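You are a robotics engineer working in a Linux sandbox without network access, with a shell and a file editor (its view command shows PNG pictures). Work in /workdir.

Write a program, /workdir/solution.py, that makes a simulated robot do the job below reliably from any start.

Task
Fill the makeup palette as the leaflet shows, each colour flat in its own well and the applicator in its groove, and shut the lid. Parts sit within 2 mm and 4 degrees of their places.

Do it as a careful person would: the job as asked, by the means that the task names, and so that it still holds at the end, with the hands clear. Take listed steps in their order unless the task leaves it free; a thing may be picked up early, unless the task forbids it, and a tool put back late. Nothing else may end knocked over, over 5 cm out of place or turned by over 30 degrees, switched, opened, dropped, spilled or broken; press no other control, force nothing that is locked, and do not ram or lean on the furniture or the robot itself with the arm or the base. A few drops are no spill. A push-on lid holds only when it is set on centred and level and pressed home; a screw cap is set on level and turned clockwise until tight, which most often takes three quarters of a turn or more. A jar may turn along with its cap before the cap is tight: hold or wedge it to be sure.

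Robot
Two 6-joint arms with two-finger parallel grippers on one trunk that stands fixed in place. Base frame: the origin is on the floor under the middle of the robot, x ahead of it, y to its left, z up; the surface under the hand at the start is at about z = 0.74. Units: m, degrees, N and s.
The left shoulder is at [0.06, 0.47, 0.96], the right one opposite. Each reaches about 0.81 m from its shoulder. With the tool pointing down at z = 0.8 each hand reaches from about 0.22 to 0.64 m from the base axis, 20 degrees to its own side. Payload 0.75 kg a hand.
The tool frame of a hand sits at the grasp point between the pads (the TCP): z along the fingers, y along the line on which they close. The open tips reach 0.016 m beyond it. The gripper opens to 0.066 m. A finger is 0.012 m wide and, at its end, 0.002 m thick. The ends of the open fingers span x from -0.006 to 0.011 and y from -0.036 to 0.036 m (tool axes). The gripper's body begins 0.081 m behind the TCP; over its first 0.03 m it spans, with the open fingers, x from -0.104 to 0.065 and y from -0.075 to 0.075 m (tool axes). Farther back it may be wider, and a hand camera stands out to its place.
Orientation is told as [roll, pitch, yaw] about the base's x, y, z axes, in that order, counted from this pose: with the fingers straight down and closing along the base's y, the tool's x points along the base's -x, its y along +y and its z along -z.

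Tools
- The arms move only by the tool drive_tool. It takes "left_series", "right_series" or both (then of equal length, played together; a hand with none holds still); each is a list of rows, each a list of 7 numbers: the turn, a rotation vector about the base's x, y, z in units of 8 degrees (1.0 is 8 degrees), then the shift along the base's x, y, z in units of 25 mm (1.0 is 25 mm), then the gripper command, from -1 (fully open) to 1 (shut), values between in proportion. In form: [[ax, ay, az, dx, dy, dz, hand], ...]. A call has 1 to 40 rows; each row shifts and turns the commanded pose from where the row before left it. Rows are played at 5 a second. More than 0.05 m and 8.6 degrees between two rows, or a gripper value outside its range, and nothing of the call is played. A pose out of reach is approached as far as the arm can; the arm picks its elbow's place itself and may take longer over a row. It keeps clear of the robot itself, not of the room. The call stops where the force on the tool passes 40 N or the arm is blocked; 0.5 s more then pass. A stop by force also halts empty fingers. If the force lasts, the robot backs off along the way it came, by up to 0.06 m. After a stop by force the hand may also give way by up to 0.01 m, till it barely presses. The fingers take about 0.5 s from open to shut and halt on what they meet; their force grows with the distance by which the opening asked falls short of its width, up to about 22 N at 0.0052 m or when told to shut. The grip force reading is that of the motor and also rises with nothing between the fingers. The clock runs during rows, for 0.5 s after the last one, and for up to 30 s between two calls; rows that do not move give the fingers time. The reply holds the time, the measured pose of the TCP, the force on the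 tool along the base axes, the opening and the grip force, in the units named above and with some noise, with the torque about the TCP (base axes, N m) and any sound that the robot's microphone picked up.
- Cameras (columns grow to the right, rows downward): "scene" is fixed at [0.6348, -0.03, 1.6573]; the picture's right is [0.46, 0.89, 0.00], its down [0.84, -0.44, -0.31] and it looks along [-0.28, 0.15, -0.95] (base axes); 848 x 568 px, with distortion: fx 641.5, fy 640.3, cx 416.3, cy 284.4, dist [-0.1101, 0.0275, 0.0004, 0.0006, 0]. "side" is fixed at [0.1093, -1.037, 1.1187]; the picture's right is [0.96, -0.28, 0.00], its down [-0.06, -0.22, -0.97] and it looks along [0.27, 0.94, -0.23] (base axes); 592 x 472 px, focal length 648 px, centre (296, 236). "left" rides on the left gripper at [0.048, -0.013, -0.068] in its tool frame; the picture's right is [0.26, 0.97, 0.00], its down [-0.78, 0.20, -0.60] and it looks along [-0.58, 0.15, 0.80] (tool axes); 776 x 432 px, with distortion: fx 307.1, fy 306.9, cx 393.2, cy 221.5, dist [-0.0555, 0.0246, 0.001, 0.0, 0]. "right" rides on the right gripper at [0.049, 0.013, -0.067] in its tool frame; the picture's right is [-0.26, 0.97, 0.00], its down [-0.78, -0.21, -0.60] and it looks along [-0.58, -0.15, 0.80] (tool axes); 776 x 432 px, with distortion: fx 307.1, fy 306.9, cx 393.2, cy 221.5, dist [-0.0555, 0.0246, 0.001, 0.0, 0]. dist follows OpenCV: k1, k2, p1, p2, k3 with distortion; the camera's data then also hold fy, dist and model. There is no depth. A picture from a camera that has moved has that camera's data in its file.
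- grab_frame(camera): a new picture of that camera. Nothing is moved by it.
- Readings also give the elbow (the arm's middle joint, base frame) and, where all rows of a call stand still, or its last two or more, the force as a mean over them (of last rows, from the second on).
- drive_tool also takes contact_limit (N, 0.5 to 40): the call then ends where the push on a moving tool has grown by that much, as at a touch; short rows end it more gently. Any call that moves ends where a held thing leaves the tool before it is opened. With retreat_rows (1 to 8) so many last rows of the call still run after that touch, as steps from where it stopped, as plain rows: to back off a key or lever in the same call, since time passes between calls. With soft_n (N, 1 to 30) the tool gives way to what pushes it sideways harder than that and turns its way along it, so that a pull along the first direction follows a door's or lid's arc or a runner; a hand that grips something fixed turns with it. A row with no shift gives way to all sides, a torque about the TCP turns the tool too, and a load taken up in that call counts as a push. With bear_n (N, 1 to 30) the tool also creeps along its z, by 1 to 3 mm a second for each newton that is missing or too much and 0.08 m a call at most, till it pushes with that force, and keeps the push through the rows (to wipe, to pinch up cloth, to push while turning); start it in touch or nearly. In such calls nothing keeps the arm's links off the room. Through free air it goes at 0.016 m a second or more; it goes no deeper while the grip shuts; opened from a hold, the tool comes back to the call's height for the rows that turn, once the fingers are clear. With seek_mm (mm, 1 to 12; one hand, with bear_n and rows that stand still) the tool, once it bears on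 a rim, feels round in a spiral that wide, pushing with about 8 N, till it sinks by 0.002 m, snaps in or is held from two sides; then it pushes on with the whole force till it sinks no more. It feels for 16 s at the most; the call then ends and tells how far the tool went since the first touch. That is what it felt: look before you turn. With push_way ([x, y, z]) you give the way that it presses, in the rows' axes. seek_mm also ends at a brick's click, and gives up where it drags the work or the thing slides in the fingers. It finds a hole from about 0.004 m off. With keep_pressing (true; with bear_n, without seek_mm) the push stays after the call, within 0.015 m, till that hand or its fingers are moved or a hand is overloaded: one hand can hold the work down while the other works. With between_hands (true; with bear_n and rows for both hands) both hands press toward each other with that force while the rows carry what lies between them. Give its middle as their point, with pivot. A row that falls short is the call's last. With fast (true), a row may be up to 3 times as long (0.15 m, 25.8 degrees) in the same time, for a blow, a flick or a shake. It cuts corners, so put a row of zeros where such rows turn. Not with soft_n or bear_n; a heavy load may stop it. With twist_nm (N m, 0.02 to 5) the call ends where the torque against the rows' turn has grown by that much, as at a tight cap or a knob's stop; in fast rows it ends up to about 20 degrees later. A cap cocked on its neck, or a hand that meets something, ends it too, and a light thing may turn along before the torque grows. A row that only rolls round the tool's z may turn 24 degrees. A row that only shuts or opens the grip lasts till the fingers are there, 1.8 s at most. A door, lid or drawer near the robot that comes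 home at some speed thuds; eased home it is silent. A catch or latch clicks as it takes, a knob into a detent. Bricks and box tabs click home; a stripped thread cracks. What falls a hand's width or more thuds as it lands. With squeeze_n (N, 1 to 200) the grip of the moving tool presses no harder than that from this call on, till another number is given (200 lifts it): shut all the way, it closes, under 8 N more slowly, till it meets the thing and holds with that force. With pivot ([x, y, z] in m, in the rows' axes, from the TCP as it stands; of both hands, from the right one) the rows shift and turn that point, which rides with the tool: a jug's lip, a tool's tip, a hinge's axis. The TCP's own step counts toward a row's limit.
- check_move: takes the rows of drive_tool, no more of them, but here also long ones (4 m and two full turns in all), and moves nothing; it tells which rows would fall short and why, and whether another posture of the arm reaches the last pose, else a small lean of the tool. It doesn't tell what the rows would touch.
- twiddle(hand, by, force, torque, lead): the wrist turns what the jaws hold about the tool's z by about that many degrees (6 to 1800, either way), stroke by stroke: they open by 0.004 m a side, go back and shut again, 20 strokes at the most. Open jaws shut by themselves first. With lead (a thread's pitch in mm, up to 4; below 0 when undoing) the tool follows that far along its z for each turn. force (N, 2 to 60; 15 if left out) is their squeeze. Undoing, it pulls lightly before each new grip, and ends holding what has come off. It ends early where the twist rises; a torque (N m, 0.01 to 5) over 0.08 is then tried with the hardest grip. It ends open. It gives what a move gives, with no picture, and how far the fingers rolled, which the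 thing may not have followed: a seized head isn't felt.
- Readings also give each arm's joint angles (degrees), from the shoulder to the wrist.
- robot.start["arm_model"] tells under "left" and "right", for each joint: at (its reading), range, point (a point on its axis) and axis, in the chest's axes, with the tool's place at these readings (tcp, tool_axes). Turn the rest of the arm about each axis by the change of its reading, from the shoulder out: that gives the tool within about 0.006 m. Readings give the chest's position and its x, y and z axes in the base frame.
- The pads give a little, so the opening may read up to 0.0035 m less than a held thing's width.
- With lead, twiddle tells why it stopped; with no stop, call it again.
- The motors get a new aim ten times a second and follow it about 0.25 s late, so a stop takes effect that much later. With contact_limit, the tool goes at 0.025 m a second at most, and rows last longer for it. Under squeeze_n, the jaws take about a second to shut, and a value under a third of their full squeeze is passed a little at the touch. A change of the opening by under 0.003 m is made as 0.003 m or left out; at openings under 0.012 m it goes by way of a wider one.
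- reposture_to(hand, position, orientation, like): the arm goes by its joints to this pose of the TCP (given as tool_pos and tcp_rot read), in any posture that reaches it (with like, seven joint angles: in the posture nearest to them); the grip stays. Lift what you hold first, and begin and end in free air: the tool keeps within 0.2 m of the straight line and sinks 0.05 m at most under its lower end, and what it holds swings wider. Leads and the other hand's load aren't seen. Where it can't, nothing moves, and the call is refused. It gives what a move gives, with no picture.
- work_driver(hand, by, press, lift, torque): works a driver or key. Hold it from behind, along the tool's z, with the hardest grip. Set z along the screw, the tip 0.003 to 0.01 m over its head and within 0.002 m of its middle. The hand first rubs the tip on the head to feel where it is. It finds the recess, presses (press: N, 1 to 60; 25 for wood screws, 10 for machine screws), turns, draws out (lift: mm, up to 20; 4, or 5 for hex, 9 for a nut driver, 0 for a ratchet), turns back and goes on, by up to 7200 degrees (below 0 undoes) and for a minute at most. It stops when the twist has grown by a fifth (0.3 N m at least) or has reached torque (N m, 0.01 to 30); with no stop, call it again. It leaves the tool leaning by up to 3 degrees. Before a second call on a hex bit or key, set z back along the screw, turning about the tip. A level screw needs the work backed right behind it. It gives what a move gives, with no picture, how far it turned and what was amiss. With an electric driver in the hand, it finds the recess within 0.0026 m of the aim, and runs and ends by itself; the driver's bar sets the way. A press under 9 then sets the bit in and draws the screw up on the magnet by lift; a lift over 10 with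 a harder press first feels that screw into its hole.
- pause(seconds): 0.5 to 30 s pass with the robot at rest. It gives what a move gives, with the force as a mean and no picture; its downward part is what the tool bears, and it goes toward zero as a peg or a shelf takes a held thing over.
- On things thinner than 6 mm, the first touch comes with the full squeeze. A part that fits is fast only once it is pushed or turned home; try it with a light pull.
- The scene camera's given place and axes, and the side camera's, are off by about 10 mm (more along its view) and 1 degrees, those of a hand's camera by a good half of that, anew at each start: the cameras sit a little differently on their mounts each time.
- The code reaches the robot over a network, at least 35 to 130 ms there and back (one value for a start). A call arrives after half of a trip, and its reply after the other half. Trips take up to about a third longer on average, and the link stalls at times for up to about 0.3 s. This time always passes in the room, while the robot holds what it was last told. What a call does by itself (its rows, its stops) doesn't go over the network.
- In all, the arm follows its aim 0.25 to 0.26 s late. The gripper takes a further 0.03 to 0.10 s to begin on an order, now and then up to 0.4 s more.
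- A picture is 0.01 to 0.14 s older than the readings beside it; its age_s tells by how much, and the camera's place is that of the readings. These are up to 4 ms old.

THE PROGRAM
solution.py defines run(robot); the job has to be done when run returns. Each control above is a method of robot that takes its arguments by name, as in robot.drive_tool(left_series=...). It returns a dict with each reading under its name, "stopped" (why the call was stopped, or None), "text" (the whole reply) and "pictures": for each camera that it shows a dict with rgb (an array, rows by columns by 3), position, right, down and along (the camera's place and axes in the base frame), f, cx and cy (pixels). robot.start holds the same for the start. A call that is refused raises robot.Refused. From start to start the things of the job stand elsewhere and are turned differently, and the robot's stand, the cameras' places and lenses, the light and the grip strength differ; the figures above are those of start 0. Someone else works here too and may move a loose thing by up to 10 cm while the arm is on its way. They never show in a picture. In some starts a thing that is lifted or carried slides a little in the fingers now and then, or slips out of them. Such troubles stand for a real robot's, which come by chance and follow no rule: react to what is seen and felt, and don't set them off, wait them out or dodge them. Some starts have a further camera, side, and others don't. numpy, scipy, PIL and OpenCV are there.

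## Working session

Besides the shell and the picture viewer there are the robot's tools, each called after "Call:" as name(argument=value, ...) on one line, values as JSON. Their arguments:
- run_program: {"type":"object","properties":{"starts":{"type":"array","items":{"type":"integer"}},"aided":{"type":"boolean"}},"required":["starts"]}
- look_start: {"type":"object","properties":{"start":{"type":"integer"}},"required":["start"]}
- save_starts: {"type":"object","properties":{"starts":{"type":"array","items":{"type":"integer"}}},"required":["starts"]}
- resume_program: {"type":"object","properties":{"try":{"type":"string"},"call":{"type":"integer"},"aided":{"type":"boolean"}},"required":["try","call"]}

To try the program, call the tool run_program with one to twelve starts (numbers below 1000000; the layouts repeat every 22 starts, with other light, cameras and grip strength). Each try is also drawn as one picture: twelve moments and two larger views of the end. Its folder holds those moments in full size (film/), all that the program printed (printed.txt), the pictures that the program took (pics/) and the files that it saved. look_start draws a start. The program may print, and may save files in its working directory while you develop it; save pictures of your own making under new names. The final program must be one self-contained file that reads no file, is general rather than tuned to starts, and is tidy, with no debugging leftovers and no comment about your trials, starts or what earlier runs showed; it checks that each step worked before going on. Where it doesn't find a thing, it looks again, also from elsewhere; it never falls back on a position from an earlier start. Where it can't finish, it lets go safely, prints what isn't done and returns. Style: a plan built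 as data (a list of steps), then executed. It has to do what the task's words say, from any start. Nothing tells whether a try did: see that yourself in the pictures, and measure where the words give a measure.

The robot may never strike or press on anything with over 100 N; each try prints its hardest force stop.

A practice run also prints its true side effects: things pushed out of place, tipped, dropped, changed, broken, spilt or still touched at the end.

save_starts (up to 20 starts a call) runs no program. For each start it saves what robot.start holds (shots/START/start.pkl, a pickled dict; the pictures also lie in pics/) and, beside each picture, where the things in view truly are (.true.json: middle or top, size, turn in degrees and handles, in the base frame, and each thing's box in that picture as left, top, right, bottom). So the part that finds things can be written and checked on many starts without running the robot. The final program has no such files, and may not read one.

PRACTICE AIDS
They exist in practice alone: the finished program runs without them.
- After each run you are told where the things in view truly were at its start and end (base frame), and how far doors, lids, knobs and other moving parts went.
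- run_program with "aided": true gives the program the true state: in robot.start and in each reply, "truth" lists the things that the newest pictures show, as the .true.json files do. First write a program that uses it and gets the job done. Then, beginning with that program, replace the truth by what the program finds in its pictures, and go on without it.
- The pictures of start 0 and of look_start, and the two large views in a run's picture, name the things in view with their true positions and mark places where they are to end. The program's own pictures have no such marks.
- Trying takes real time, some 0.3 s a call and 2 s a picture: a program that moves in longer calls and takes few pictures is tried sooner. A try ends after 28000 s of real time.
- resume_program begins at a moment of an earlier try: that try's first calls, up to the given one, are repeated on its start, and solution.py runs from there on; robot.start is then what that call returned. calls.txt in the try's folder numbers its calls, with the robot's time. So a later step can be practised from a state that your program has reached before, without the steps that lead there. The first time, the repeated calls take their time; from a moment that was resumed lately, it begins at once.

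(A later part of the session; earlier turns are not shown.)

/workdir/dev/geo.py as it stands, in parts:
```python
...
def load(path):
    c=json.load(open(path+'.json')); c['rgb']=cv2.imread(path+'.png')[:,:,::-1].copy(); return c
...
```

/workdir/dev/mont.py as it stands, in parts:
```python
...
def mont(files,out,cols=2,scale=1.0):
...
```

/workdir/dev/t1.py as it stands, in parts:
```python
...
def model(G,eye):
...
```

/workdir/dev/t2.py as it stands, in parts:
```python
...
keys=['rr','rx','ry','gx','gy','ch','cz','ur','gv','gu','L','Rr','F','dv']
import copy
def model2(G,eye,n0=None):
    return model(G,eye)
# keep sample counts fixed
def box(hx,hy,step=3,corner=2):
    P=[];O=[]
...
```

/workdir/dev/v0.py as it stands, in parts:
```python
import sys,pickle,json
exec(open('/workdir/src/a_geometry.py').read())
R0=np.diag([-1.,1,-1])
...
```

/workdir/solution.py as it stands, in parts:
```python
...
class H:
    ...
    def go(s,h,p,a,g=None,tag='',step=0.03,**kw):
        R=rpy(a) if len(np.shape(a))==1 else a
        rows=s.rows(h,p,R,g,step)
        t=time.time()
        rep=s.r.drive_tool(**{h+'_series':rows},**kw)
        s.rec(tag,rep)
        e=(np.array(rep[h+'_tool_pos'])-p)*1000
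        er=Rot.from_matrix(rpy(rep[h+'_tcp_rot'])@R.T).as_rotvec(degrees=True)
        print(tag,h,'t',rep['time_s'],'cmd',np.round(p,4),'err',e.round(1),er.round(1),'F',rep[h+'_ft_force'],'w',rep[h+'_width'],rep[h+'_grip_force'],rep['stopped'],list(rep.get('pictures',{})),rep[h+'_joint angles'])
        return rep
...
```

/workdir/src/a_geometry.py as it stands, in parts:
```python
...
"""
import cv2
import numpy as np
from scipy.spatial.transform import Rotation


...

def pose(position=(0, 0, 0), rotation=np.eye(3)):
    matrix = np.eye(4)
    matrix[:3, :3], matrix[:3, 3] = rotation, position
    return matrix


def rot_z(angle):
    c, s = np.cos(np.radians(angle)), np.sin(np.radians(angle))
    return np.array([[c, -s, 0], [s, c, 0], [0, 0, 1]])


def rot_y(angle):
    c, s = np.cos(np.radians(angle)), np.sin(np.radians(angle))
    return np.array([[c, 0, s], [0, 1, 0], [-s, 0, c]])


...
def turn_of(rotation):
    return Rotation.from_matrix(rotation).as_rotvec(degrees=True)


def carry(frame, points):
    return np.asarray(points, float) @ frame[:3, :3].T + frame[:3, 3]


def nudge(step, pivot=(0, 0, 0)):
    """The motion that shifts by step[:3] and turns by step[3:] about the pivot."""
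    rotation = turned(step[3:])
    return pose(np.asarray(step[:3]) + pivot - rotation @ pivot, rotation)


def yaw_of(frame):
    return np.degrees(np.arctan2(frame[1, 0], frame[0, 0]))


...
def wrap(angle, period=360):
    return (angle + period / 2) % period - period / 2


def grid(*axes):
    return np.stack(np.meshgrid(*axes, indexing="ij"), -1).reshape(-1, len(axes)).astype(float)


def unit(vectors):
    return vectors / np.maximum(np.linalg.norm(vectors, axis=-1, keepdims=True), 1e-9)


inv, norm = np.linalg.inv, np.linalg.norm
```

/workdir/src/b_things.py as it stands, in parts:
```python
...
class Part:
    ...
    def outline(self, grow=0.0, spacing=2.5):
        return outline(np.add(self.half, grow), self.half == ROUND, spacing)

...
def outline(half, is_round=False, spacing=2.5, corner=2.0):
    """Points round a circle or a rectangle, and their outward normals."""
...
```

View /workdir/tmp/m.png

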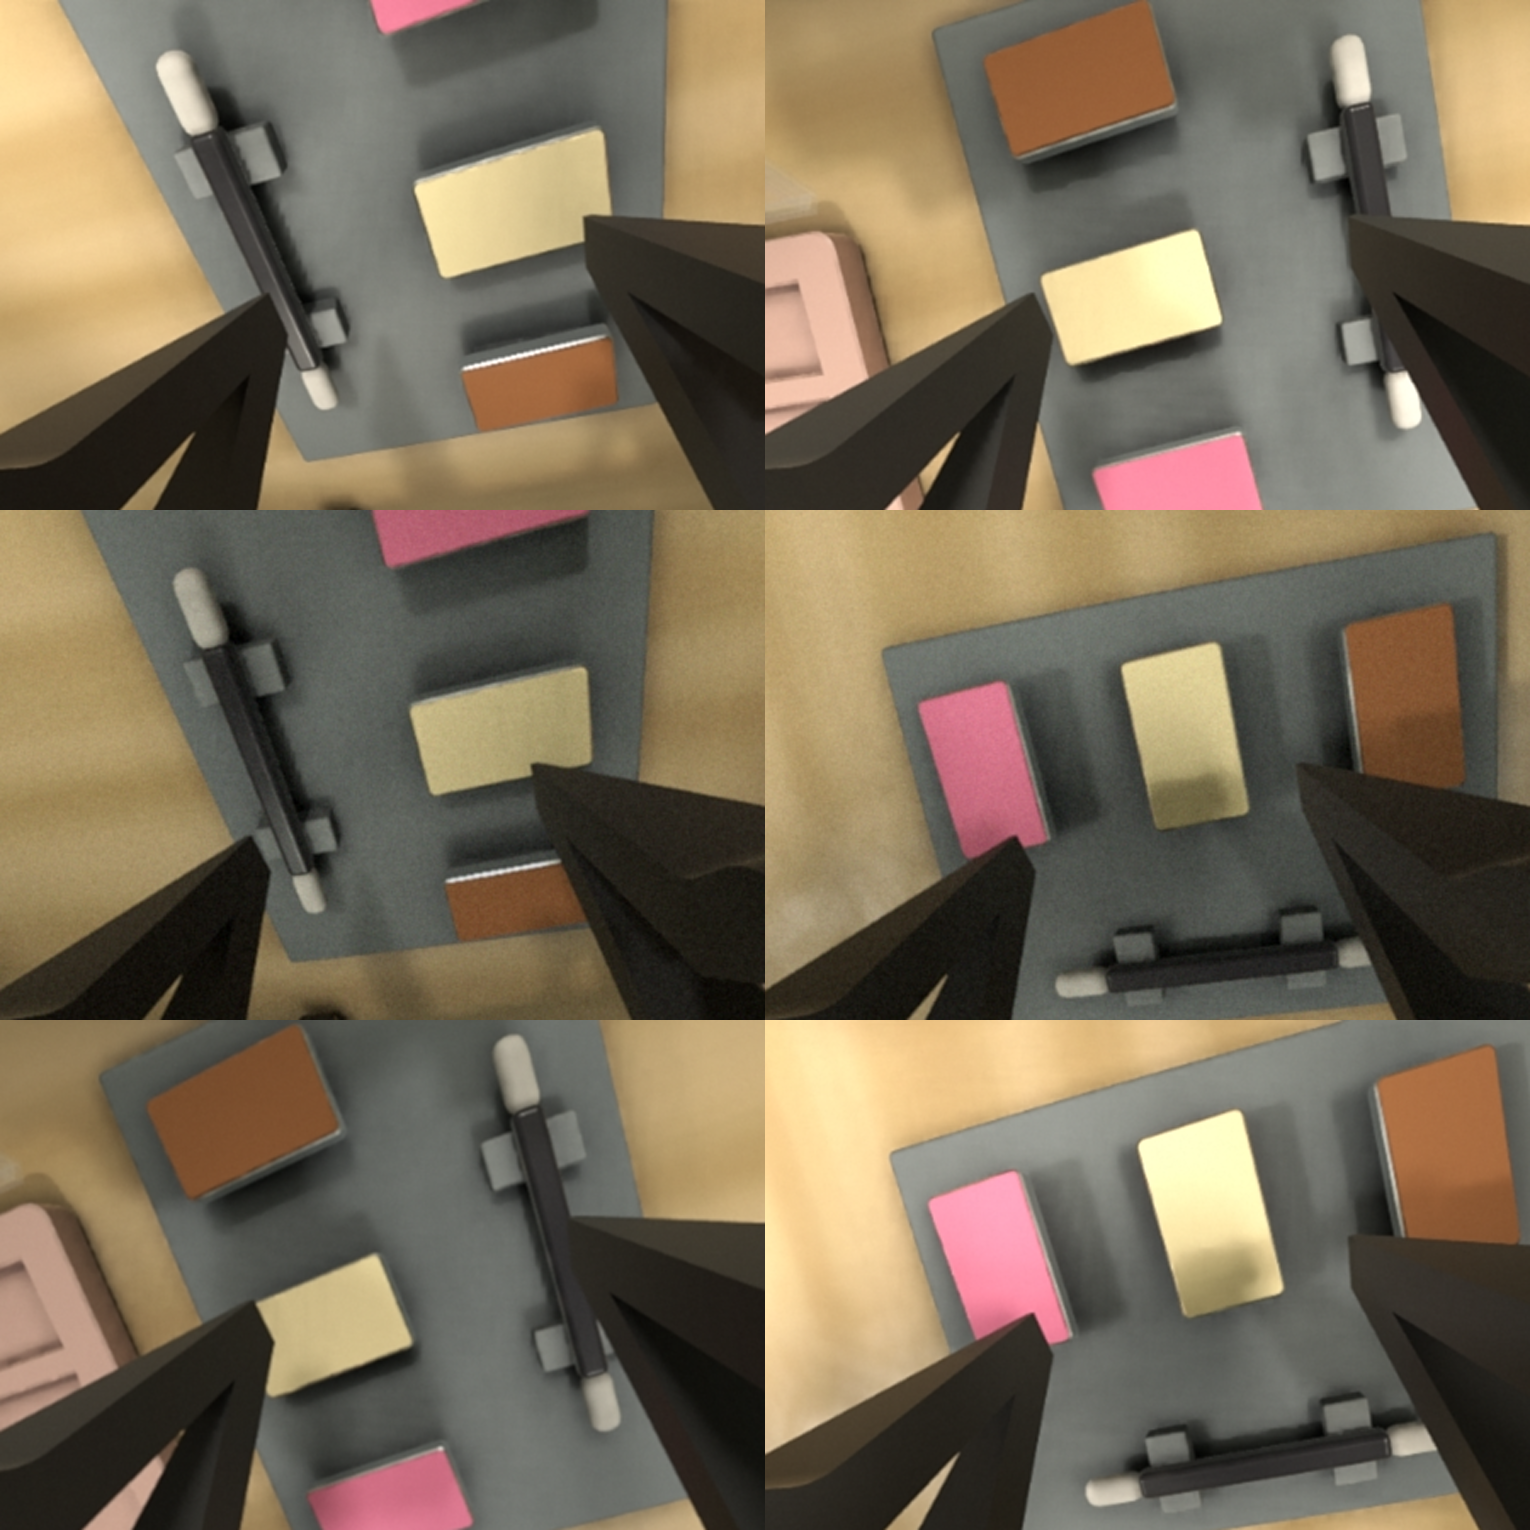

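```bash
cd /workdir; cat > src/c_vision.py <<'E'


# ---------------------------------------------------------------- pictures

Edges = namedtuple("Edges", "points tangents colours")    # the colour rises toward the left of the tangent
Fit = namedtuple("Fit", "pose support count information")

DARKER, BLUER = -unit(np.ones(3)), unit(np.array([0.1, -0.3, 0.95]))


def edges(points, tangents, colour):
    return Edges(points, np.broadcast_to(tangents, points.shape), np.broadcast_to(colour, points.shape))


def joined(pieces):
    return Edges(*map(np.vstack, zip(*pieces)))


def sample(image, pixels):
    flat = pixels.reshape(-1, pixels.shape[-2], 2).astype(np.float32)
    pieces = [cv2.remap(image, flat[i:i + 30000], None, cv2.INTER_LINEAR) for i in range(0, len(flat), 30000)]
    return np.concatenate(pieces).reshape(pixels.shape[:-1] + image.shape[2:])


def tint(rgb):
    """Brightness, redness and blueness on a log scale."""
    logs = np.log(np.maximum(rgb, 0) + 8)
    return np.stack([logs.mean(-1), logs[..., 0] - logs[..., 1], logs[..., 2] - logs[..., 1]], -1)


def stated_pose(picture):
    u, _, v = np.linalg.svd(np.array([picture["right"], picture["down"], picture["along"]], float).T)
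    return pose(1000 * np.asarray(picture["position"]), u @ v)


class View:
    """A picture with its camera's pose and a mask of the pixels that nothing known hides."""

    def __init__(self, picture, camera_pose, gain=np.ones(3)):
        self.pose, self.gain = camera_pose, gain
        self.rgb = cv2.GaussianBlur(np.asarray(picture["rgb"], np.float32), (0, 0), 0.7) * np.float32(gain)
        self.focal = np.array([picture["f"], picture.get("fy", picture["f"])], float)
        self.centre = np.array([picture["cx"], picture["cy"]], float)
        self.distortion = np.array(picture.get("dist", np.zeros(5)), float)
        self.free = np.pad(np.ones(np.subtract(self.rgb.shape[:2], 6), np.float32), 3)

    def project(self, frame, points):
        seen = carry(inv(self.pose) @ frame, points)
        x, y = np.moveaxis(seen[..., :2] / np.maximum(seen[..., 2:], 1), -1, 0)
        k1, k2, p1, p2, k3 = self.distortion
        r = np.minimum(x * x + y * y, 2.5)
        scale = 1 + r * (k1 + r * (k2 + r * k3))
        shear = np.where(r < 2.5, 2 * (p1 * y + p2 * x), 0)
        return np.stack([x * (scale + shear) + p2 * r, y * (scale + shear) + p1 * r], -1) * self.focal + self.centre

    def eye(self, frame):
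        return carry(inv(frame), self.pose[:3, 3])

    def hiding(self, frame, hulls, margin=4):
        """The same view with the outlines of these convex bodies masked."""
        view = copy.copy(self)
        view.free = self.free.copy()
        for hull in hulls:
            corners = cv2.convexHull(np.clip(self.project(frame, hull), -9000, 9000).round().astype(np.int32))
            cv2.fillConvexPoly(view.free, corners, 0)
            cv2.polylines(view.free, [corners], True, 0, 2 * margin)
        return view

    def colour_at(self, frame, points):
        pixels = self.project(frame, points)[None]
        shown = sample(self.free, pixels)[0] > 0.99
        return np.median(sample(self.rgb, pixels)[0][shown], 0) if shown.sum() >= 4 else None

    def from_above(self, centre, half, cell):
        """The picture laid onto the level plane through centre: colours, mask and each cell's place."""
        steps = np.arange(-half, half + cell / 2, cell)
        places = (grid(steps, steps, [0]) + centre).reshape(len(steps), len(steps), 3)
        pixels = self.project(np.eye(4), places)
        return sample(self.rgb, pixels), sample(self.free, pixels), places

    def across(self, frame, model):
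        """Where the edges fall in the picture, and their normals there."""
        pixels = self.project(frame, model.points)
        along = unit(self.project(frame, model.points + 0.1 * model.tangents) - pixels)
        return pixels, np.c_[along[:, 1], -along[:, 0]]

    def find_edges(self, frame, model, reach):
        """Looks across each edge for its step of colour: pixels, normals, strengths, and which are in sight."""
        pixels, normals = self.across(frame, model)
        offsets = np.arange(-reach - 1, reach + 1.1, 0.5)
        lines = pixels[:, None] + offsets[:, None] * normals[:, None]
        colours, free = sample(self.rgb, lines), sample(self.free, lines)
        levels = (colours * model.colours[:, None]).sum(2)
        steps = (levels[:, 2:] - levels[:, :-2]) / (norm(colours, axis=2).max(1)[:, None] + 20)
        steps, offsets = steps * (free[:, 1:-1] > 0.99), offsets[1:-1]
        best = (steps * np.exp(-0.5 * (offsets / reach) ** 2))[:, 1:-1].argmax(1) + 1
        before, peak, after = (steps[np.arange(len(best)), best + i] for i in (-1, 0, 1))
        in_sight = free[:, abs(np.arange(free.shape[1]) - free.shape[1] // 2) <= 4].min(1) > 0.99
        clear = in_sight & (peak >= np.maximum(before, after)) & (peak > 0.012)
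        offset = offsets[best] + clear * 0.25 * (after - before) / np.maximum(2 * peak - before - after, 1e-9)
        return pixels + offset[:, None] * normals, normals, clear * np.clip(peak / 0.04, 0, 1), in_sight


def fit_edges(views, start, model, spread, reaches=(6, 3, 3), pivot=(0, 0, 0)):
    """Moves a frame till model(eye) lies on the views' edges; spread tells how far it may be from start."""
    step, stiffness = np.zeros(6), np.diag(1 / np.square(spread))
    for reach in reaches:
        frame = start @ nudge(step, pivot)
        models = [model(view.eye(frame)) for view in views]
        found = [view.find_edges(frame, seen, reach) for view, seen in zip(views, models)]
        hits, normals, strength, in_sight = map(np.concatenate, zip(*found))

        def misses(trial):
            moved = start @ nudge(trial, pivot)
            pixels = np.vstack([view.project(moved, seen.points) for view, seen in zip(views, models)])
            return np.where(in_sight, ((pixels - hits) * normals).sum(1), 0)

        slopes = jacobian(misses, step)
        for _ in range(5):
            miss = misses(step)
            weighted = slopes.T * (2 * strength / (1 + (5 * miss / reach) ** 2))
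            step = step - np.linalg.solve(weighted @ slopes + stiffness, weighted @ miss + stiffness @ step)
    matched = (strength > 0) & (abs(misses(step)) < 1.2)
    return Fit(start @ nudge(step, pivot), matched.sum() / max(in_sight.sum(), 1), int(matched.sum()), weighted @ slopes)


def likely_poses(view, frames, model, shifts, blur, count):
    """Tries every frame at every shift and returns the few, well apart, at which the edges agree best."""
    logs = cv2.GaussianBlur(np.log(view.rgb + 10), (0, 0), blur)
    slopes = [cv2.Sobel(logs, -1, *axis) * view.free[..., None] * (blur / 8) for axis in ((1, 0), (0, 1))]
    scores = []
    for frame in frames:
        seen = model(view.eye(frame))
        seen = Edges(*(field[::1 + len(field) // 200] for field in seen))
        normals, pixels = view.across(frame, seen)[1], view.project(frame, seen.points + shifts[:, None])
        rise = sum((sample(slope, pixels) * seen.colours).sum(2) * normals[:, i] for i, slope in enumerate(slopes))
        scores.append(np.tanh(rise / 0.08).sum(1))
    scores, chosen = np.array(scores), []
    for _ in range(count):
        i, j = np.unravel_index(scores.argmax(), scores.shape)
        chosen.append(frames[i] @ pose(shifts[j]))
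        alike = [abs(wrap(yaw_of(frame) - yaw_of(frames[i]))) < 10 for frame in frames]
        scores[np.ix_(alike, norm(shifts - shifts[j], axis=1) < 7)] = -np.inf
    return chosen


# ---------------------------------------------------------------- what the fingers, parts and palette look like

def finger_edges(width):
    """The outline of both fingertips as the hand's camera sees it, in the tool frame."""
    lines = [((13.6, 12.8, -10.5), (8.3, 1.7, 15.5), 12), ((9.1, 0, 13.5 + 2), (-1.5, 0, 15.5), 8),
             ((-1.5, 0, 15.5), (-14.3, 3.45, -20.5), 16)]
    pieces = []
    for side in (1, -1):
        for start, end, count in lines:
            points = np.linspace(start, end, count + 4)[2:-2] + (0, width / 2, 0)
            pieces.append(edges(points * (1, side, 1), unit(np.subtract(end, start)) * (side, 1, side), DARKER))
    return joined(pieces)


def finger_hulls(width):
    blade = [(9.1, 0, 15.5), (8.3, 2, 15.5), (-1.5, 0, 15.5), (-1.5, 2, 15.5),
             (21, 5, -40), (20, 25.5, -40), (-21, 5.3, -40), (-21, 25.5, -40)]
    root = np.vstack([grid((-21, 22), (5, 30), [-38]), grid((-24, 32), (6, 32), (-46, -56))])
    return [(np.array(hull) + (0, width / 2, 0)) * (1, side, 1) for hull in (blade, root) for side in (1, -1)]


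def left_of(normals):
    return np.cross((0, 0, 1), normals)


def part_edges(part, eye):
    if part.half == STICK:
        return applicator_edges(eye)
    chroma = part.colour - part.colour.mean()
    rim = INSET(part)
    points, normals = part.outline(-rim, 2.0)
    return edges(points, left_of(normals), unit(chroma if norm(chroma) > 45 else part.colour - PALETTE_COLOUR))


INSET = lambda part: 0.7 if part.half == ROUND else 0.2
AP = dict(r=3.5, hy=3.5, hz=3.5, end=50, zc=3.5)


def applicator_edges(eye):
    """The outline, seen from eye, of the square black handle and its two round white tips."""
    axis, middle = np.array([1.0, 0, 0]), np.array([0, 0, -AP['zc']])
    aside = unit(np.cross(eye - middle, axis))
    pieces = []
    for sign in (1, -1):
        corner = middle + sign * np.sign(aside) * (0, AP['hy'], AP['hz'])
        pieces.append(edges(corner + np.outer(np.linspace(-31, 31, 16), axis), -sign * axis, DARKER))
        tip = np.outer(np.r_[-46:-37:2, 38:47:2], axis)
        pieces.append(edges(middle + tip + sign * AP['r'] * aside, -sign * axis, unit(np.array([0, 1, 1]))))
        centre = middle + sign * (AP['end'] - AP['r']) * axis
        toward = unit(eye - centre)
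        angles = np.radians(np.linspace(-60, 60, 7))[:, None]
        normals = sign * (np.cos(angles) * np.cross(aside, toward) + np.sin(angles) * aside)
        pieces.append(edges(centre + AP['r'] * normals, np.cross(toward, normals), unit(np.array([0, 1, 1]))))
    return joined(pieces)


def palette_edges(parts, eye):
    """The palette's rim, its empty wells and the parts that lie in the others."""
    points, normals = outline(PALETTE_HALF, spacing=4, corner=8)
    pieces = [edges(points[normals[:, 1] < 0.5], left_of(normals[normals[:, 1] < 0.5]), BLUER)]
    for part in parts:
        if part.seated is not None:
            seen = part_edges(part, carry(inv(part.seated), eye))
            pieces.append(edges(carry(part.seated, seen.points), seen.tangents @ part.seated[:3, :3].T, seen.colours))
            continue
        points, normals = part.outline(WELL_PLAY)
        points = carry(part.well, points)
        facing = (unit(points - eye) * normals).sum(1)
        wall, brim = facing > 0.15, facing < -0.3       # the far side shows its wall, the near side its brim
        points = points - np.outer(wall, (0, 0, 0.8)) + 0.55 * brim[:, None] * normals
        pieces.append(edges(points[wall | brim], left_of(normals[wall | brim]), DARKER))
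    return joined(pieces)


# ---------------------------------------------------------------- finding things

def colour_distance(rgb, colour):
    wanted = tint(colour)
    slack = 0.09 + 0.2 * norm(wanted[1:])
    return norm((tint(rgb) - wanted) / (0.4, slack, slack), axis=-1)


def peaks(scores, places, count, apart):
    """The indices of the highest scores, of which no two lie closer than apart."""
    scores, chosen = scores.copy(), []
    for _ in range(count):
        index = np.unravel_index(scores.argmax(), scores.shape)
        chosen.append((index, scores[index]))
        scores[..., norm(places - places[index[-2:]], axis=2) < apart] = -np.inf
    return chosen


def part_guesses(view, part, centre, radius, count=3, cell=1.5):
    """Level poses within radius of centre at which a patch has the part's colour and shape."""
    rgb, free, places = view.from_above(centre, radius + part.half[0] + 6, cell)

    def likeness(colour):
        return np.float32(np.exp(-0.25 * colour_distance(rgb, colour) ** 2) * free)

    def patch(yaw, half, at=0.0):
        steps = cell * np.arange(-(part.half[0] + 6) // cell, (part.half[0] + 6) // cell + 1.5)
        x, y, _ = abs(grid(steps, steps, [0]) @ rot_z(yaw) - (at, 0, 0)).T
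        beyond = np.hypot(x, y) - half[0] if half == ROUND else np.maximum(x - half[0], y - half[1])
        inside, around = beyond < -1, (beyond > 1) & (beyond < 5)
        return np.float32(inside / inside.sum() - around / around.sum()).reshape(len(steps), -1)

    body = likeness(part.colour)
    yaws = {ROUND: [0], OBLONG: range(0, 180, 10), STICK: range(0, 180, 4)}[part.half]
    if part.half == STICK:
        tips = likeness(np.array([225.0, 222, 215]))
        scores = [np.minimum(*(cv2.filter2D(tips, -1, patch(yaw, (7.5, 4), end)) for end in (-42.5, 42.5)))
                  + cv2.filter2D(body, -1, patch(yaw, (35, 4))) for yaw in yaws]
    else:
        scores = [cv2.filter2D(body, -1, patch(yaw, part.half)) for yaw in yaws]
    scores = np.where(norm(places - centre, axis=2) <= radius, np.array(scores), 0)
    return [pose(places[index[1:]], rot_z(yaws[index[0]]))
            for index, score in peaks(scores, places, count, 12) if score > 0.12]


def has_colour(view, part, frame):
    """Whether the face at this pose is more like the part than like any other of its shape."""
    seen = view.colour_at(frame, grid(*(np.linspace(-0.6 * half, 0.6 * half, 7) for half in part.half), [0]))
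    if seen is None:
        return False
    rivals = [colour_distance(seen, np.array(colour, float)) for _, half, _, colour in LEAFLET if half == part.half]
    return colour_distance(seen, part.colour) <= min(min(rivals) + 1e-6, 3.5)


def fit_part(views, part, start, spread, reaches=(6, 3, 3)):
    return fit_edges(views, start, lambda eye: part_edges(part, eye), spread, reaches)


def find_part(view, part, centre, radius):
    """The part's pose, taken to be level, within radius of centre; None where the view doesn't show it."""
    close = norm(view.pose[:3, 3] - centre) < 400
    for guess in part_guesses(view, part, centre, radius):
        spread = (15, 15, 12, 0.3, 0.3, 8) if close else (5, 5, 0.1, 0.1, 0.1, 8)
        fit = fit_part([view], part, guess, spread, (10, 6, 3, 3) if close else (3, 2))
        whole = len(part_edges(part, view.eye(fit.pose)).points)
        if fit.support > 0.6 and fit.count > 0.4 * whole and has_colour(view, part, fit.pose):
            return fit.pose
    return None


def palette_guesses(view, parts, centre, radius):
    """Poses of the palette, turned any way, on the most rose-coloured areas within radius of centre."""
    rgb, free, places = view.from_above(centre, radius, 4.0)
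    _, red, blue = np.moveaxis(tint(rgb), -1, 0)
    usable = (free > 0.99) & (rgb.max(2) > 0.6 * np.median(rgb.max(2)[free > 0.99]))
    rose = np.float32(np.clip(red + blue - np.median((red + blue)[usable]), 0, 0.12) * usable)
    shifts = grid(np.arange(-24, 25, 4), np.arange(-24, 25, 4), [0])
    cell = norm(view.pose[:3, 3] - centre) / view.focal[0]
    for index, _ in peaks(cv2.GaussianBlur(rose, (0, 0), 11), places, 3, 90):
        frames = [pose(places[index], rot_z(yaw)) for yaw in range(0, 360, 5)]
        yield likely_poses(view, frames, lambda eye: palette_edges(parts, eye), shifts, 2.2 / cell, 4)
E
python3 - <<'E'
import re
p='/workdir/src/a_geometry.py'; s=open(p).read()
s=s.replace("import cv2\n","import copy\nfrom collections import namedtuple\n\nimport cv2\n")
s=s.replace("inv, norm = np.linalg.inv, np.linalg.norm\n",'''def jacobian(function, at):
    value = function(at)
    return np.stack([(function(at + step) - value) / 0.01 for step in 0.01 * np.eye(len(at))], 1)
''')
s=s.replace("import numpy as np\n","import numpy as np\nfrom numpy.linalg import inv, norm\n")
open(p,'w').write(s)
p='/workdir/src/c_vision.py'; s=open(p).read()
s=s.replace("13.5 + 2","15.5")
open(p,'w').write(s)
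E
cat > dev/lib.py <<'E'
import sys,pickle,json,glob,time,os
sys.path.append('/workdir/dev'); from mont import mont
for f in sorted(glob.glob('/workdir/src/*.py')): exec(compile(open(f).read(),f,'exec'))
np.set_printoptions(suppress=True,precision=2,linewidth=180)
def toolpose(rep,h): return pose(np.array(rep[h+'_tool_pos'])*1000,Rotation.from_euler('xyz',rep[h+'_tcp_rot'],degrees=True).as_matrix()@np.diag([-1.,1,-1]))
def data(starts=(0,12,21)):
    for s in starts:
        L=pickle.load(open(f'/workdir/runs/007_start{s}/log.pkl','rb'))
        for i,e in enumerate(L):
            if e.get('pictures'):
                j=i
                while 'left_tool_pos' not in L[j]: j-=1
                c=list(e['pictures'])[0]
                yield s,i,c,e['tag'],e['pictures'][c],L[j],{t['name']:t for t in e['truth']}
def tname(p): return p.name if p.half==STICK else p.name+(' eyeshadow pan' if p.half==ROUND else ' pan')
def tpose(t):
    if t['name']=='makeup palette': return pose(np.array(t['centre'][:2]+[.754])*1000,rot_z(t['yaw']))@pose((0,-2,0))
    return pose(np.array(t['centre'])*1000+[0,0,4],rot_z(t.get('yaw',0)))
def canvas(v,gamma=1): return (255*np.clip(v.rgb[:,:,::-1]/255,0,1)**gamma*(.6+.4*v.free[...,None])).astype(np.uint8).copy()
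def dots(im,uv,c=(0,255,0),r=16):
    for a in uv:
        if abs(a).max()<3000: cv2.circle(im,tuple(np.round(a*16).astype(int)),r,c,-1,cv2.LINE_AA,4)
E
cat > dev/u1.py <<'E'
exec(open('/workdir/dev/lib.py').read())
parts=[Part(*r) for r in LEAFLET]
ims=[]
for f in sorted(glob.glob('shots/*/start.pkl'),key=lambda f:int(f.split('/')[1])):
    S=pickle.load(open(f,'rb')); pic=S['pictures']['scene']; tr={t['name']:t for t in json.load(open(f[:-9]+'pics/000_scene.true.json'))['things']}
    v=View(pic,stated_pose(pic)); t0=time.time(); best=None
    for k,gs in enumerate(palette_guesses(v,parts,np.array([480,0,754.]),330)):
        fits=[fit_edges([v],g,lambda e:palette_edges(parts,e),(10,10,15,1,1,5),(4,3,2)) for g in gs]
        fits.sort(key=lambda f:-f.count); best=fits[0]
        if best.support>.6: break
    W=tpose(tr['makeup palette']); E=inv(W)@best.pose
    print(f.split('/')[1],k,[round(f.support,2) for f in fits],best.count,E[:3,3].round(1),round(yaw_of(E),1),'t',round(time.time()-t0,1),end=' ')
    v.pose=W@inv(best.pose)@v.pose
    gain=np.array(PALETTE_COLOUR)/v.colour_at(W,grid(np.arange(-86,30,36),(-46,-10,26,62),[0]))
    v=View(pic,v.pose,gain); im=canvas(v); t0=time.time(); bad=[];errs=[]
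    dots(im,v.project(W,palette_edges(parts,v.eye(W)).points))
    for p in parts:
        P=find_part(v,p,np.array([480,0,764.]),400)
        if P is None: bad.append(p.name+'?'); continue
        dots(im,v.project(P,part_edges(p,v.eye(P)).points),(255,0,255))
        if tname(p) in tr:
            e=norm((P-tpose(tr[tname(p)]))[:2,3]); errs.append(e)
            if e>10: bad.append((p.name,P[:2,3].round()))
    print(bad,np.round(np.median(errs),1),round(time.time()-t0,1)); ims.append(im)
mont(ims[:12],'tmp/m.png',3,.7); mont(ims[12:24],'tmp/m2.png',3,.7)
E
python3 dev/u1.py
```

```text
0 0 [np.float64(0.91), np.float64(0.9), np.float64(0.9), np.float64(0.49)] 264 [ 11.1 -11.9   5.6] 0.2 t 0.5 ['brown?', 'black?'] 2.6 4.4
1 2 [np.float64(0.31), np.float64(0.31), np.float64(0.28), np.float64(0.28)] 185 [-210.7  303.6    1.2] -107.4 t 1.6 [('white', array([ 661., -292.])), ('yellow', array([ 676., -345.])), ('orange', array([ 593., -254.])), ('red', array([ 569., -375.])), ('purple', array([ 646., -239.])), ('blue', array([ 554., -322.])), ('green', array([ 622., -360.])), 'brown?', 'black?', 'highlighter?', 'blusher?', 'bronzer?', 'applicator?'] 452.5 4.6
2 0 [np.float64(0.74), np.float64(0.72), np.float64(0.55), np.float64(0.28)] 263 [ 1.   5.8 31.4] -0.6 t 0.5 [('brown', array([671., 244.])), 'black?'] 0.8 4.3
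3 1 [np.float64(0.65), np.float64(0.48), np.float64(0.39), np.float64(0.35)] 218 [ 3.8 -5.  -7.5] -0.0 t 1.1 ['yellow?', ('brown', array([344., 177.])), 'black?'] 1.6 4.5
4 0 [np.float64(0.82), np.float64(0.67), np.float64(0.65), np.float64(0.37)] 107 [-1.2  2.1 22.1] 0.1 t 0.4 ['brown?', 'black?', 'blusher?'] 0.4 4.5
5 0 [np.float64(0.66), np.float64(0.47), np.float64(0.44), np.float64(0.33)] 226 [-5.6  3.1  4.6] -0.1 t 0.5 [('black', array([ 382., -136.])), 'highlighter?', 'blusher?'] 1.8 4.5
6 0 [np.float64(0.75), np.float64(0.44), np.float64(0.49), np.float64(0.42)] 124 [ 1.9 -8.1 -5.4] -0.2 t 0.5 ['brown?', 'black?'] 1.0 4.4
7 0 [np.float64(0.85), np.float64(0.83), np.float64(0.36), np.float64(0.3)] 253 [-13.5  -0.6  13.9] 0.1 t 0.5 ['brown?', 'black?', 'highlighter?', 'blusher?'] 0.3 4.3
8 0 [np.float64(0.89), np.float64(0.76), np.float64(0.82), np.float64(0.81)] 128 [10.4 12.   8.9] -0.1 t 0.4 ['red?', 'brown?', 'black?'] 1.5 4.5
9 1 [np.float64(0.74), np.float64(0.54), np.float64(0.64), np.float64(0.56)] 106 [  8.   -5.1 -12.2] -0.4 t 1.0 ['brown?', 'black?'] 0.9 4.3
10 0 [np.float64(0.9), np.float64(0.71), np.float64(0.45), np.float64(0.3)] 138 [ -2.6  -9.2 -26.1] -0.0 t 0.5 ['brown?', 'black?'] 1.2 4.6
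11 0 [np.float64(0.7), np.float64(0.47), np.float64(0.35), np.float64(0.34)] 243 [-23.   -4.7   0.2] -0.1 t 0.5 ['red?', 'brown?', 'black?'] 1.0 4.3
12 0 [np.float64(0.86), np.float64(0.43), np.float64(0.39), np.float64(0.34)] 187 [-22.8   2.5  -1.5] -0.5 t 0.5 ['brown?', 'black?'] 1.2 4.5
13 0 [np.float64(0.91), np.float64(0.9), np.float64(0.6), np.float64(0.51)] 273 [-6.1 -2.7  2.6] 0.2 t 0.5 ['black?'] 0.6 4.3
14 2 [np.float64(0.28), np.float64(0.29), np.float64(0.27), np.float64(0.23)] 169 [-389.   284.3  -10.7] 9.2 t 1.5 [('white', array([ 202., -147.])), ('yellow', array([ 146., -138.])), ('orange', array([ 267., -100.])), ('red', array([165., -28.])), ('purple', array([ 257., -156.])), ('blue', array([220., -36.])), ('green', array([156., -83.])), ('brown', array([550., 102.])), 'black?', ('highlighter', array([364., -50.])), 'blusher?', 'bronzer?', 'applicator?'] 444.1 4.5
15 0 [np.float64(0.85), np.float64(0.84), np.float64(0.41), np.float64(0.47)] 358 [ 25.2 -14.4  11. ] -0.2 t 0.5 ['brown?', 'black?', ('highlighter', array([ 253., -113.]))] 1.0 4.2
16 2 [np.float64(0.26), np.float64(0.26), np.float64(0.28), np.float64(0.23)] 154 [-301.4  238.9   -0.7] -170.7 t 1.5 [('white', array([708., -21.])), ('yellow', array([762., -26.])), ('orange', array([649., -69.])), ('red', array([ 751., -134.])), ('purple', array([655., -15.])), ('blue', array([ 697., -128.])), ('green', array([757., -80.])), 'brown?', 'black?', 'highlighter?', 'blusher?', ('bronzer', array([703., 310.])), 'applicator?'] 369.8 4.6
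17 2 [np.float64(0.28), np.float64(0.28), np.float64(0.25), np.float64(0.19)] 142 [-326.4  268.   -19.4] -77.5 t 1.6 ['white?', 'yellow?', ('orange', array([ 420., -353.])), 'red?', ('purple', array([ 476., -366.])), 'blue?', 'green?', 'brown?', 'black?', 'highlighter?', 'blusher?', 'bronzer?', 'applicator?'] 453.3 4.4
18 0 [np.float64(0.92), np.float64(0.9), np.float64(0.64), np.float64(0.54)] 260 [ 3.1 -2.   8.7] -0.4 t 0.5 ['brown?', 'black?'] 0.8 4.5
19 0 [np.float64(0.89), np.float64(0.72), np.float64(0.6), np.float64(0.55)] 116 [-5.5  6.9 -6.3] 1.3 t 0.4 ['black?'] 1.0 4.4
20 0 [np.float64(0.77), np.float64(0.76), np.float64(0.49), np.float64(0.43)] 195 [  5.8  17.  -14. ] 1.0 t 0.4 ['brown?', 'black?'] 1.4 4.5
21 0 [np.float64(0.91), np.float64(0.54), np.float64(0.49), np.float64(0.47)] 296 [ 2.4 15.6  5.2] -0.2 t 0.5 ['brown?', 'black?'] 1.2 4.6
22 2 [np.float64(0.27), np.float64(0.27), np.float64(0.26), np.float64(0.24)] 154 [-364.5  357.2   -0.8] -90.5 t 1.5 ['white?', 'yellow?', ('orange', array([ 601., -319.])), 'red?', ('purple', array([ 656., -319.])), ('blue', array([ 546., -374.])), 'green?', 'brown?', 'black?', 'highlighter?', 'blusher?', 'bronzer?', 'applicator?'] 540.1 4.5
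23 2 [np.float64(0.28), np.float64(0.24), np.float64(0.17), np.float64(0.16)] 95 [ 116.6 -137.8   24. ] 135.1 t 1.6 ['white?', ('yellow', array([ 635., -366.])), 'orange?', 'red?', 'purple?', 'blue?', 'green?', ('brown', array([ 623., -112.])), 'black?', 'highlighter?', 'blusher?', ('bronzer', array([ 341., -198.])), 'applicator?'] 284.1 4.6
26 0 [np.float64(0.64), np.float64(0.62), np.float64(0.53), np.float64(0.49)] 180 [-3.5 -3.2 13.4] -0.8 t 0.5 ['red?', 'green?', 'brown?', 'black?'] 1.3 4.3
32 0 [np.float64(0.87), np.float64(0.85), np.float64(0.57), np.float64(0.46)] 367 [10.   9.8  2.9] -0.3 t 0.5 [('brown', array([637., 156.])), 'black?', 'highlighter?', 'bronzer?', 'applicator?'] 0.9 4.5
```

```bash
cd /workdir; cat > src/d_arm.py <<'E'


# ---------------------------------------------------------------- the arms

UPPER_ARM, FOREARM, HAND, BEND = 305.94, 300.0, 199.7, 11.31
JOINT_LOW, JOINT_HIGH = np.array([-160, -90, 30, -160, 15, -170]), np.array([160, 67, 160, 160, 120, 170])
FRICTION_BAND = np.array([0.25, 0.75, 0.45, 0.3, 0.3, 0.3])
POINTING_DOWN = np.diag([-1.0, 1, -1])
TIP = np.array([3.8, 0, 15.5])
FULL_OPENING = 66.0


class Mishap(Exception):
    """A step didn't work out, but may be tried again."""


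class Arm:
    """One arm. Joint angles are those that the motors read; tool poses are the true ones, as far as known."""

    def __init__(self, robot, name):
        self.robot, self.name, self.reading = robot, name, robot.start
        self.side = 1 if name == "right" else -1
        self.shoulder = np.array([60.0, -470 * self.side, 960])
        self.errors = np.zeros(12)                  # the shoulder's shift and turn, then each joint's offset
        self.stated_mount = inv(self.read_pose()) @ stated_pose(robot.start["pictures"][name])
        self.mount = self.stated_mount
        self.command, self.grip = None, -1.0
        self.lag = np.array([-FRICTION_BAND, FRICTION_BAND])       # command less angle, turning back and on

    def forward(self, joints):
        base, shoulder, elbow, twist, pitch, roll = joints
        upper = rot_z(self.side * base) @ rot_y(shoulder + BEND)
        fore = upper @ rot_y(elbow - BEND)
        hand = fore @ rot_z(self.side * twist) @ rot_y(pitch) @ rot_z(self.side * roll)
        return pose(self.shoulder + UPPER_ARM * upper[:, 2] + FOREARM * fore[:, 2] + HAND * hand[:, 2], hand)

    def inverse(self, tool):
        x, y, z = wrist = tool[:3, 3] - HAND * tool[:3, 2] - self.shoulder
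        span = np.clip(norm(wrist), 50, UPPER_ARM + FOREARM - 0.01)
        base = np.degrees(np.arctan2(y, x))
        shoulder = np.degrees(np.arctan2(np.hypot(x, y), z)
                              - np.arccos((UPPER_ARM ** 2 + span ** 2 - FOREARM ** 2) / (2 * UPPER_ARM * span))) - BEND
        elbow = np.degrees(np.arccos((span ** 2 - UPPER_ARM ** 2 - FOREARM ** 2) / (2 * UPPER_ARM * FOREARM))) + BEND
        hand = (rot_z(base) @ rot_y(shoulder + elbow)).T @ tool[:3, :3]
        twist, pitch, roll = np.degrees([np.arctan2(hand[1, 2], hand[0, 2]), np.arccos(np.clip(hand[2, 2], -1, 1)),
                                         np.arctan2(hand[2, 1], -hand[2, 0])])
        return np.array([self.side * base, shoulder, elbow, self.side * twist, pitch, self.side * roll])

    def tool_at(self, joints, errors=None):
        errors = self.errors if errors is None else errors
        return nudge(errors[:6], self.shoulder) @ self.forward(joints + errors[6:])

    def joints_for(self, tool):
        return self.inverse(inv(nudge(self.errors[:6], self.shoulder)) @ tool) - self.errors[6:]

    def read_pose(self):
        turn = Rotation.from_euler("xyz", self.reading[self.name + "_tcp_rot"], degrees=True).as_matrix()
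        return pose(1000 * np.asarray(self.reading[self.name + "_tool_pos"]), turn @ POINTING_DOWN)

    @property
    def joints(self):
        return self.inverse(self.read_pose())

    @property
    def tool(self):
        return self.tool_at(self.joints)

    @property
    def width(self):
        return 1000 * self.reading[self.name + "_width"]

    def anchor(self):
        """Rows are steps from the commanded pose, which no reading tells: this sets it to a known one."""
        self.command = self.forward(self.joints + self.lag.mean(0))
        angles = Rotation.from_matrix(self.command[:3, :3] @ POINTING_DOWN).as_euler("xyz", degrees=True)
        self.reading = self.robot.reposture_to(hand=self.name, position=list(self.command[:3, 3] / 1000),
                                               orientation=list(angles),
                                               like=list(self.reading[self.name + "_joint angles"]))

    def play(self, rows, **options):
        for first in range(0, len(rows), 40):
            self.reading = self.robot.drive_tool(**{self.name + "_series": rows[first:first + 40]}, **options)
            if self.reading["stopped"]:
                self.command = None
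                raise Mishap(f"the {self.name} arm was stopped: {self.reading['stopped']}")

    def rows_to(self, joints):
        goal = self.forward(joints)
        turn, shift = turn_of(goal[:3, :3] @ self.command[:3, :3].T), goal[:3, 3] - self.command[:3, 3]
        count = int(max(norm(turn) / 8.3, norm(shift) / 48)) + 1
        self.command = goal
        return [[*(turn / 8 / count), *(shift / 25 / count), self.grip]] * count

    def follow(self, path):
        """Goes through these joint angles, leading each joint by its friction, and then lets the joints rest."""
        if self.command is None:
            self.anchor()
        start = previous = self.joints
        rows, way = [], np.zeros(6)
        for joints in path:
            way = np.where(abs(joints - previous) > 0.008, np.sign(joints - previous), way)
            lead = np.where(way == 0, self.lag.mean(0), self.lag[(way > 0).astype(int), range(6)])
            rows += self.rows_to(joints + lead)
            previous = joints
        rows += self.rows_to(previous + lead) + self.rows_to(previous + lead) + self.rows_to(previous + lead)
        self.play(rows + self.rows_to(previous + self.lag.mean(0)))
        short = np.clip(previous - self.joints, -1, 1) * (way != 0)
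        stuck = (abs(self.joints - start) < 0.02) & (short * way > 0)
        change = 0.8 * short + 0.2 * FRICTION_BAND * way * stuck
        middle = self.lag.mean(0) + 0.8 * change
        band = np.clip((self.lag[1] - self.lag[0]) / 2 + 0.2 * change * way, 0.5 * FRICTION_BAND, 2 * FRICTION_BAND)
        self.lag = np.array([middle - band, middle + band])

    def settle(self, target, tolerance=0.4, tries=8):
        """Brings the fingertips in a straight line to where the target pose has them; returns what is missing."""
        for attempt in range(tries + 1):
            start, goal = self.joints, self.joints_for(target)
            missing = carry(target, TIP) - carry(self.tool, TIP)
            askew = norm(turn_of(target[:3, :3] @ self.tool[:3, :3].T))
            if attempt == tries or (norm(missing) < tolerance and askew < 0.5 + tolerance / 2):
                return missing
            if askew < 0.4 and norm(missing) < 3:
                slopes = jacobian(lambda upper: carry(self.tool_at(np.r_[upper, start[3:]]), TIP), start[:3])
                goal = start + np.r_[np.linalg.solve(slopes, missing), 0, 0, 0]
            self.follow(np.linspace(start, goal, int(max(norm(missing) / 5, askew / 3)) + 2)[1:])

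    def open_to(self, width):
        self.grip = float(np.clip(1 - 2 * width / FULL_OPENING, -1, 1))
        self.play([[0, 0, 0, 0, 0, 0, self.grip]] * 2)


def hand_pose(tip, heading, tilt, camera_on_top, point=TIP):
    """The tool pose whose fingers lean by tilt toward heading, with a level closing line and point at tip."""
    rotation = rot_z(heading) @ rot_y(-tilt) @ POINTING_DOWN @ rot_z(180 * camera_on_top)
    return pose(tip - rotation @ point, rotation)
E
cat > dev/hook.py <<'E'


import pickle as _pickle, time as _time, traceback as _tb
class _Logged:
    def __init__(s,r):
        s._r=r; s.start=r.start; s.Refused=r.Refused; s.log=[('start',{},r.start)]; s.truth={}
        s._note(r.start)
    def _note(s,rep):
        for t in rep.get('truth',[]) or []: s.truth[t['name']]=t
    def __getattr__(s,n):
        f=getattr(s._r,n)
        def g(**k):
            rep=f(**k); s._note(rep)
            d={a:b for a,b in rep.items() if a!='text' or rep.get('stopped') or 'heard' in b or 'sound' in b or 'short' in b}
            if d.get('pictures'): d['pictures']={c:{a:b for a,b in p.items() if a!='rgb'} for c,p in d['pictures'].items()}
            s.log.append((n,k,d)); return rep
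        return g
_run=run
def run(robot):
    global ROBOT
    ROBOT=r=_Logged(robot); np.set_printoptions(suppress=True,precision=2,linewidth=200)
    try: _run(r)
    except Exception: _tb.print_exc(); print(_tb.format_exc())
    finally:
        r.log[0]=('start',{},{**robot.start,'pictures':{c:{a:b for a,b in p.items() if a!='rgb'} for c,p in robot.start['pictures'].items()}})
        _pickle.dump(r.log,open('log.pkl','wb')); print('calls',len(r.log),'cpu',round(_time.process_time(),1))
E
cat > dev/e5.py <<'E'
def run(robot):
    rng=np.random.default_rng(0)
    L,R=Arm(robot,'left'),Arm(robot,'right')
    def go(a,T):
        q0,q1=a.joints,a.joints_for(T); a.follow(np.linspace(q0,q1,int(abs(q1-q0).max()/5)+3)[1:])
    go(R,hand_pose((230,-470,980),0,0,False))
    a=L
    go(a,hand_pose((330,250,950),-20,10,False)); go(a,hand_pose((330,250,950),0,20,True))
    for tip,hd,tilt in (((410,160,800),-10,20),((520,265,800),0,20),((400,60,800),-20,20),((480,-10,800),-25,33),((420,200,800),10,15)):
        T=hand_pose(np.array(tip,float),hd,tilt,True); go(a,T); print('AT',a.joints.round(0),'miss',carry(T,TIP)-carry(a.tool,TIP))
        for step in ([0,0,0],[0,0,-10],[1,.5,0],[-.7,0,0],[0,-1,.5],[0,0,-6],[0,0,25]):
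            T=pose(step)@T; out=[]
            for k in range(8):
                n=len(robot.log); m=a.settle(T,.3,1)
                if len(robot.log)==n: break
                out.append(str(m.round(1)))
            print('  ',step,' '.join(out))
        p=carry(a.tool,TIP); a.reading=robot.pause(seconds=4); print('   creep',carry(a.tool,TIP)-p,'mid',a.lag.mean(0),'band',(a.lag[1]-a.lag[0])/2)
E
cat src/[a-d]_*.py dev/e5.py dev/hook.py > solution.py
```

```text
(no output)
```

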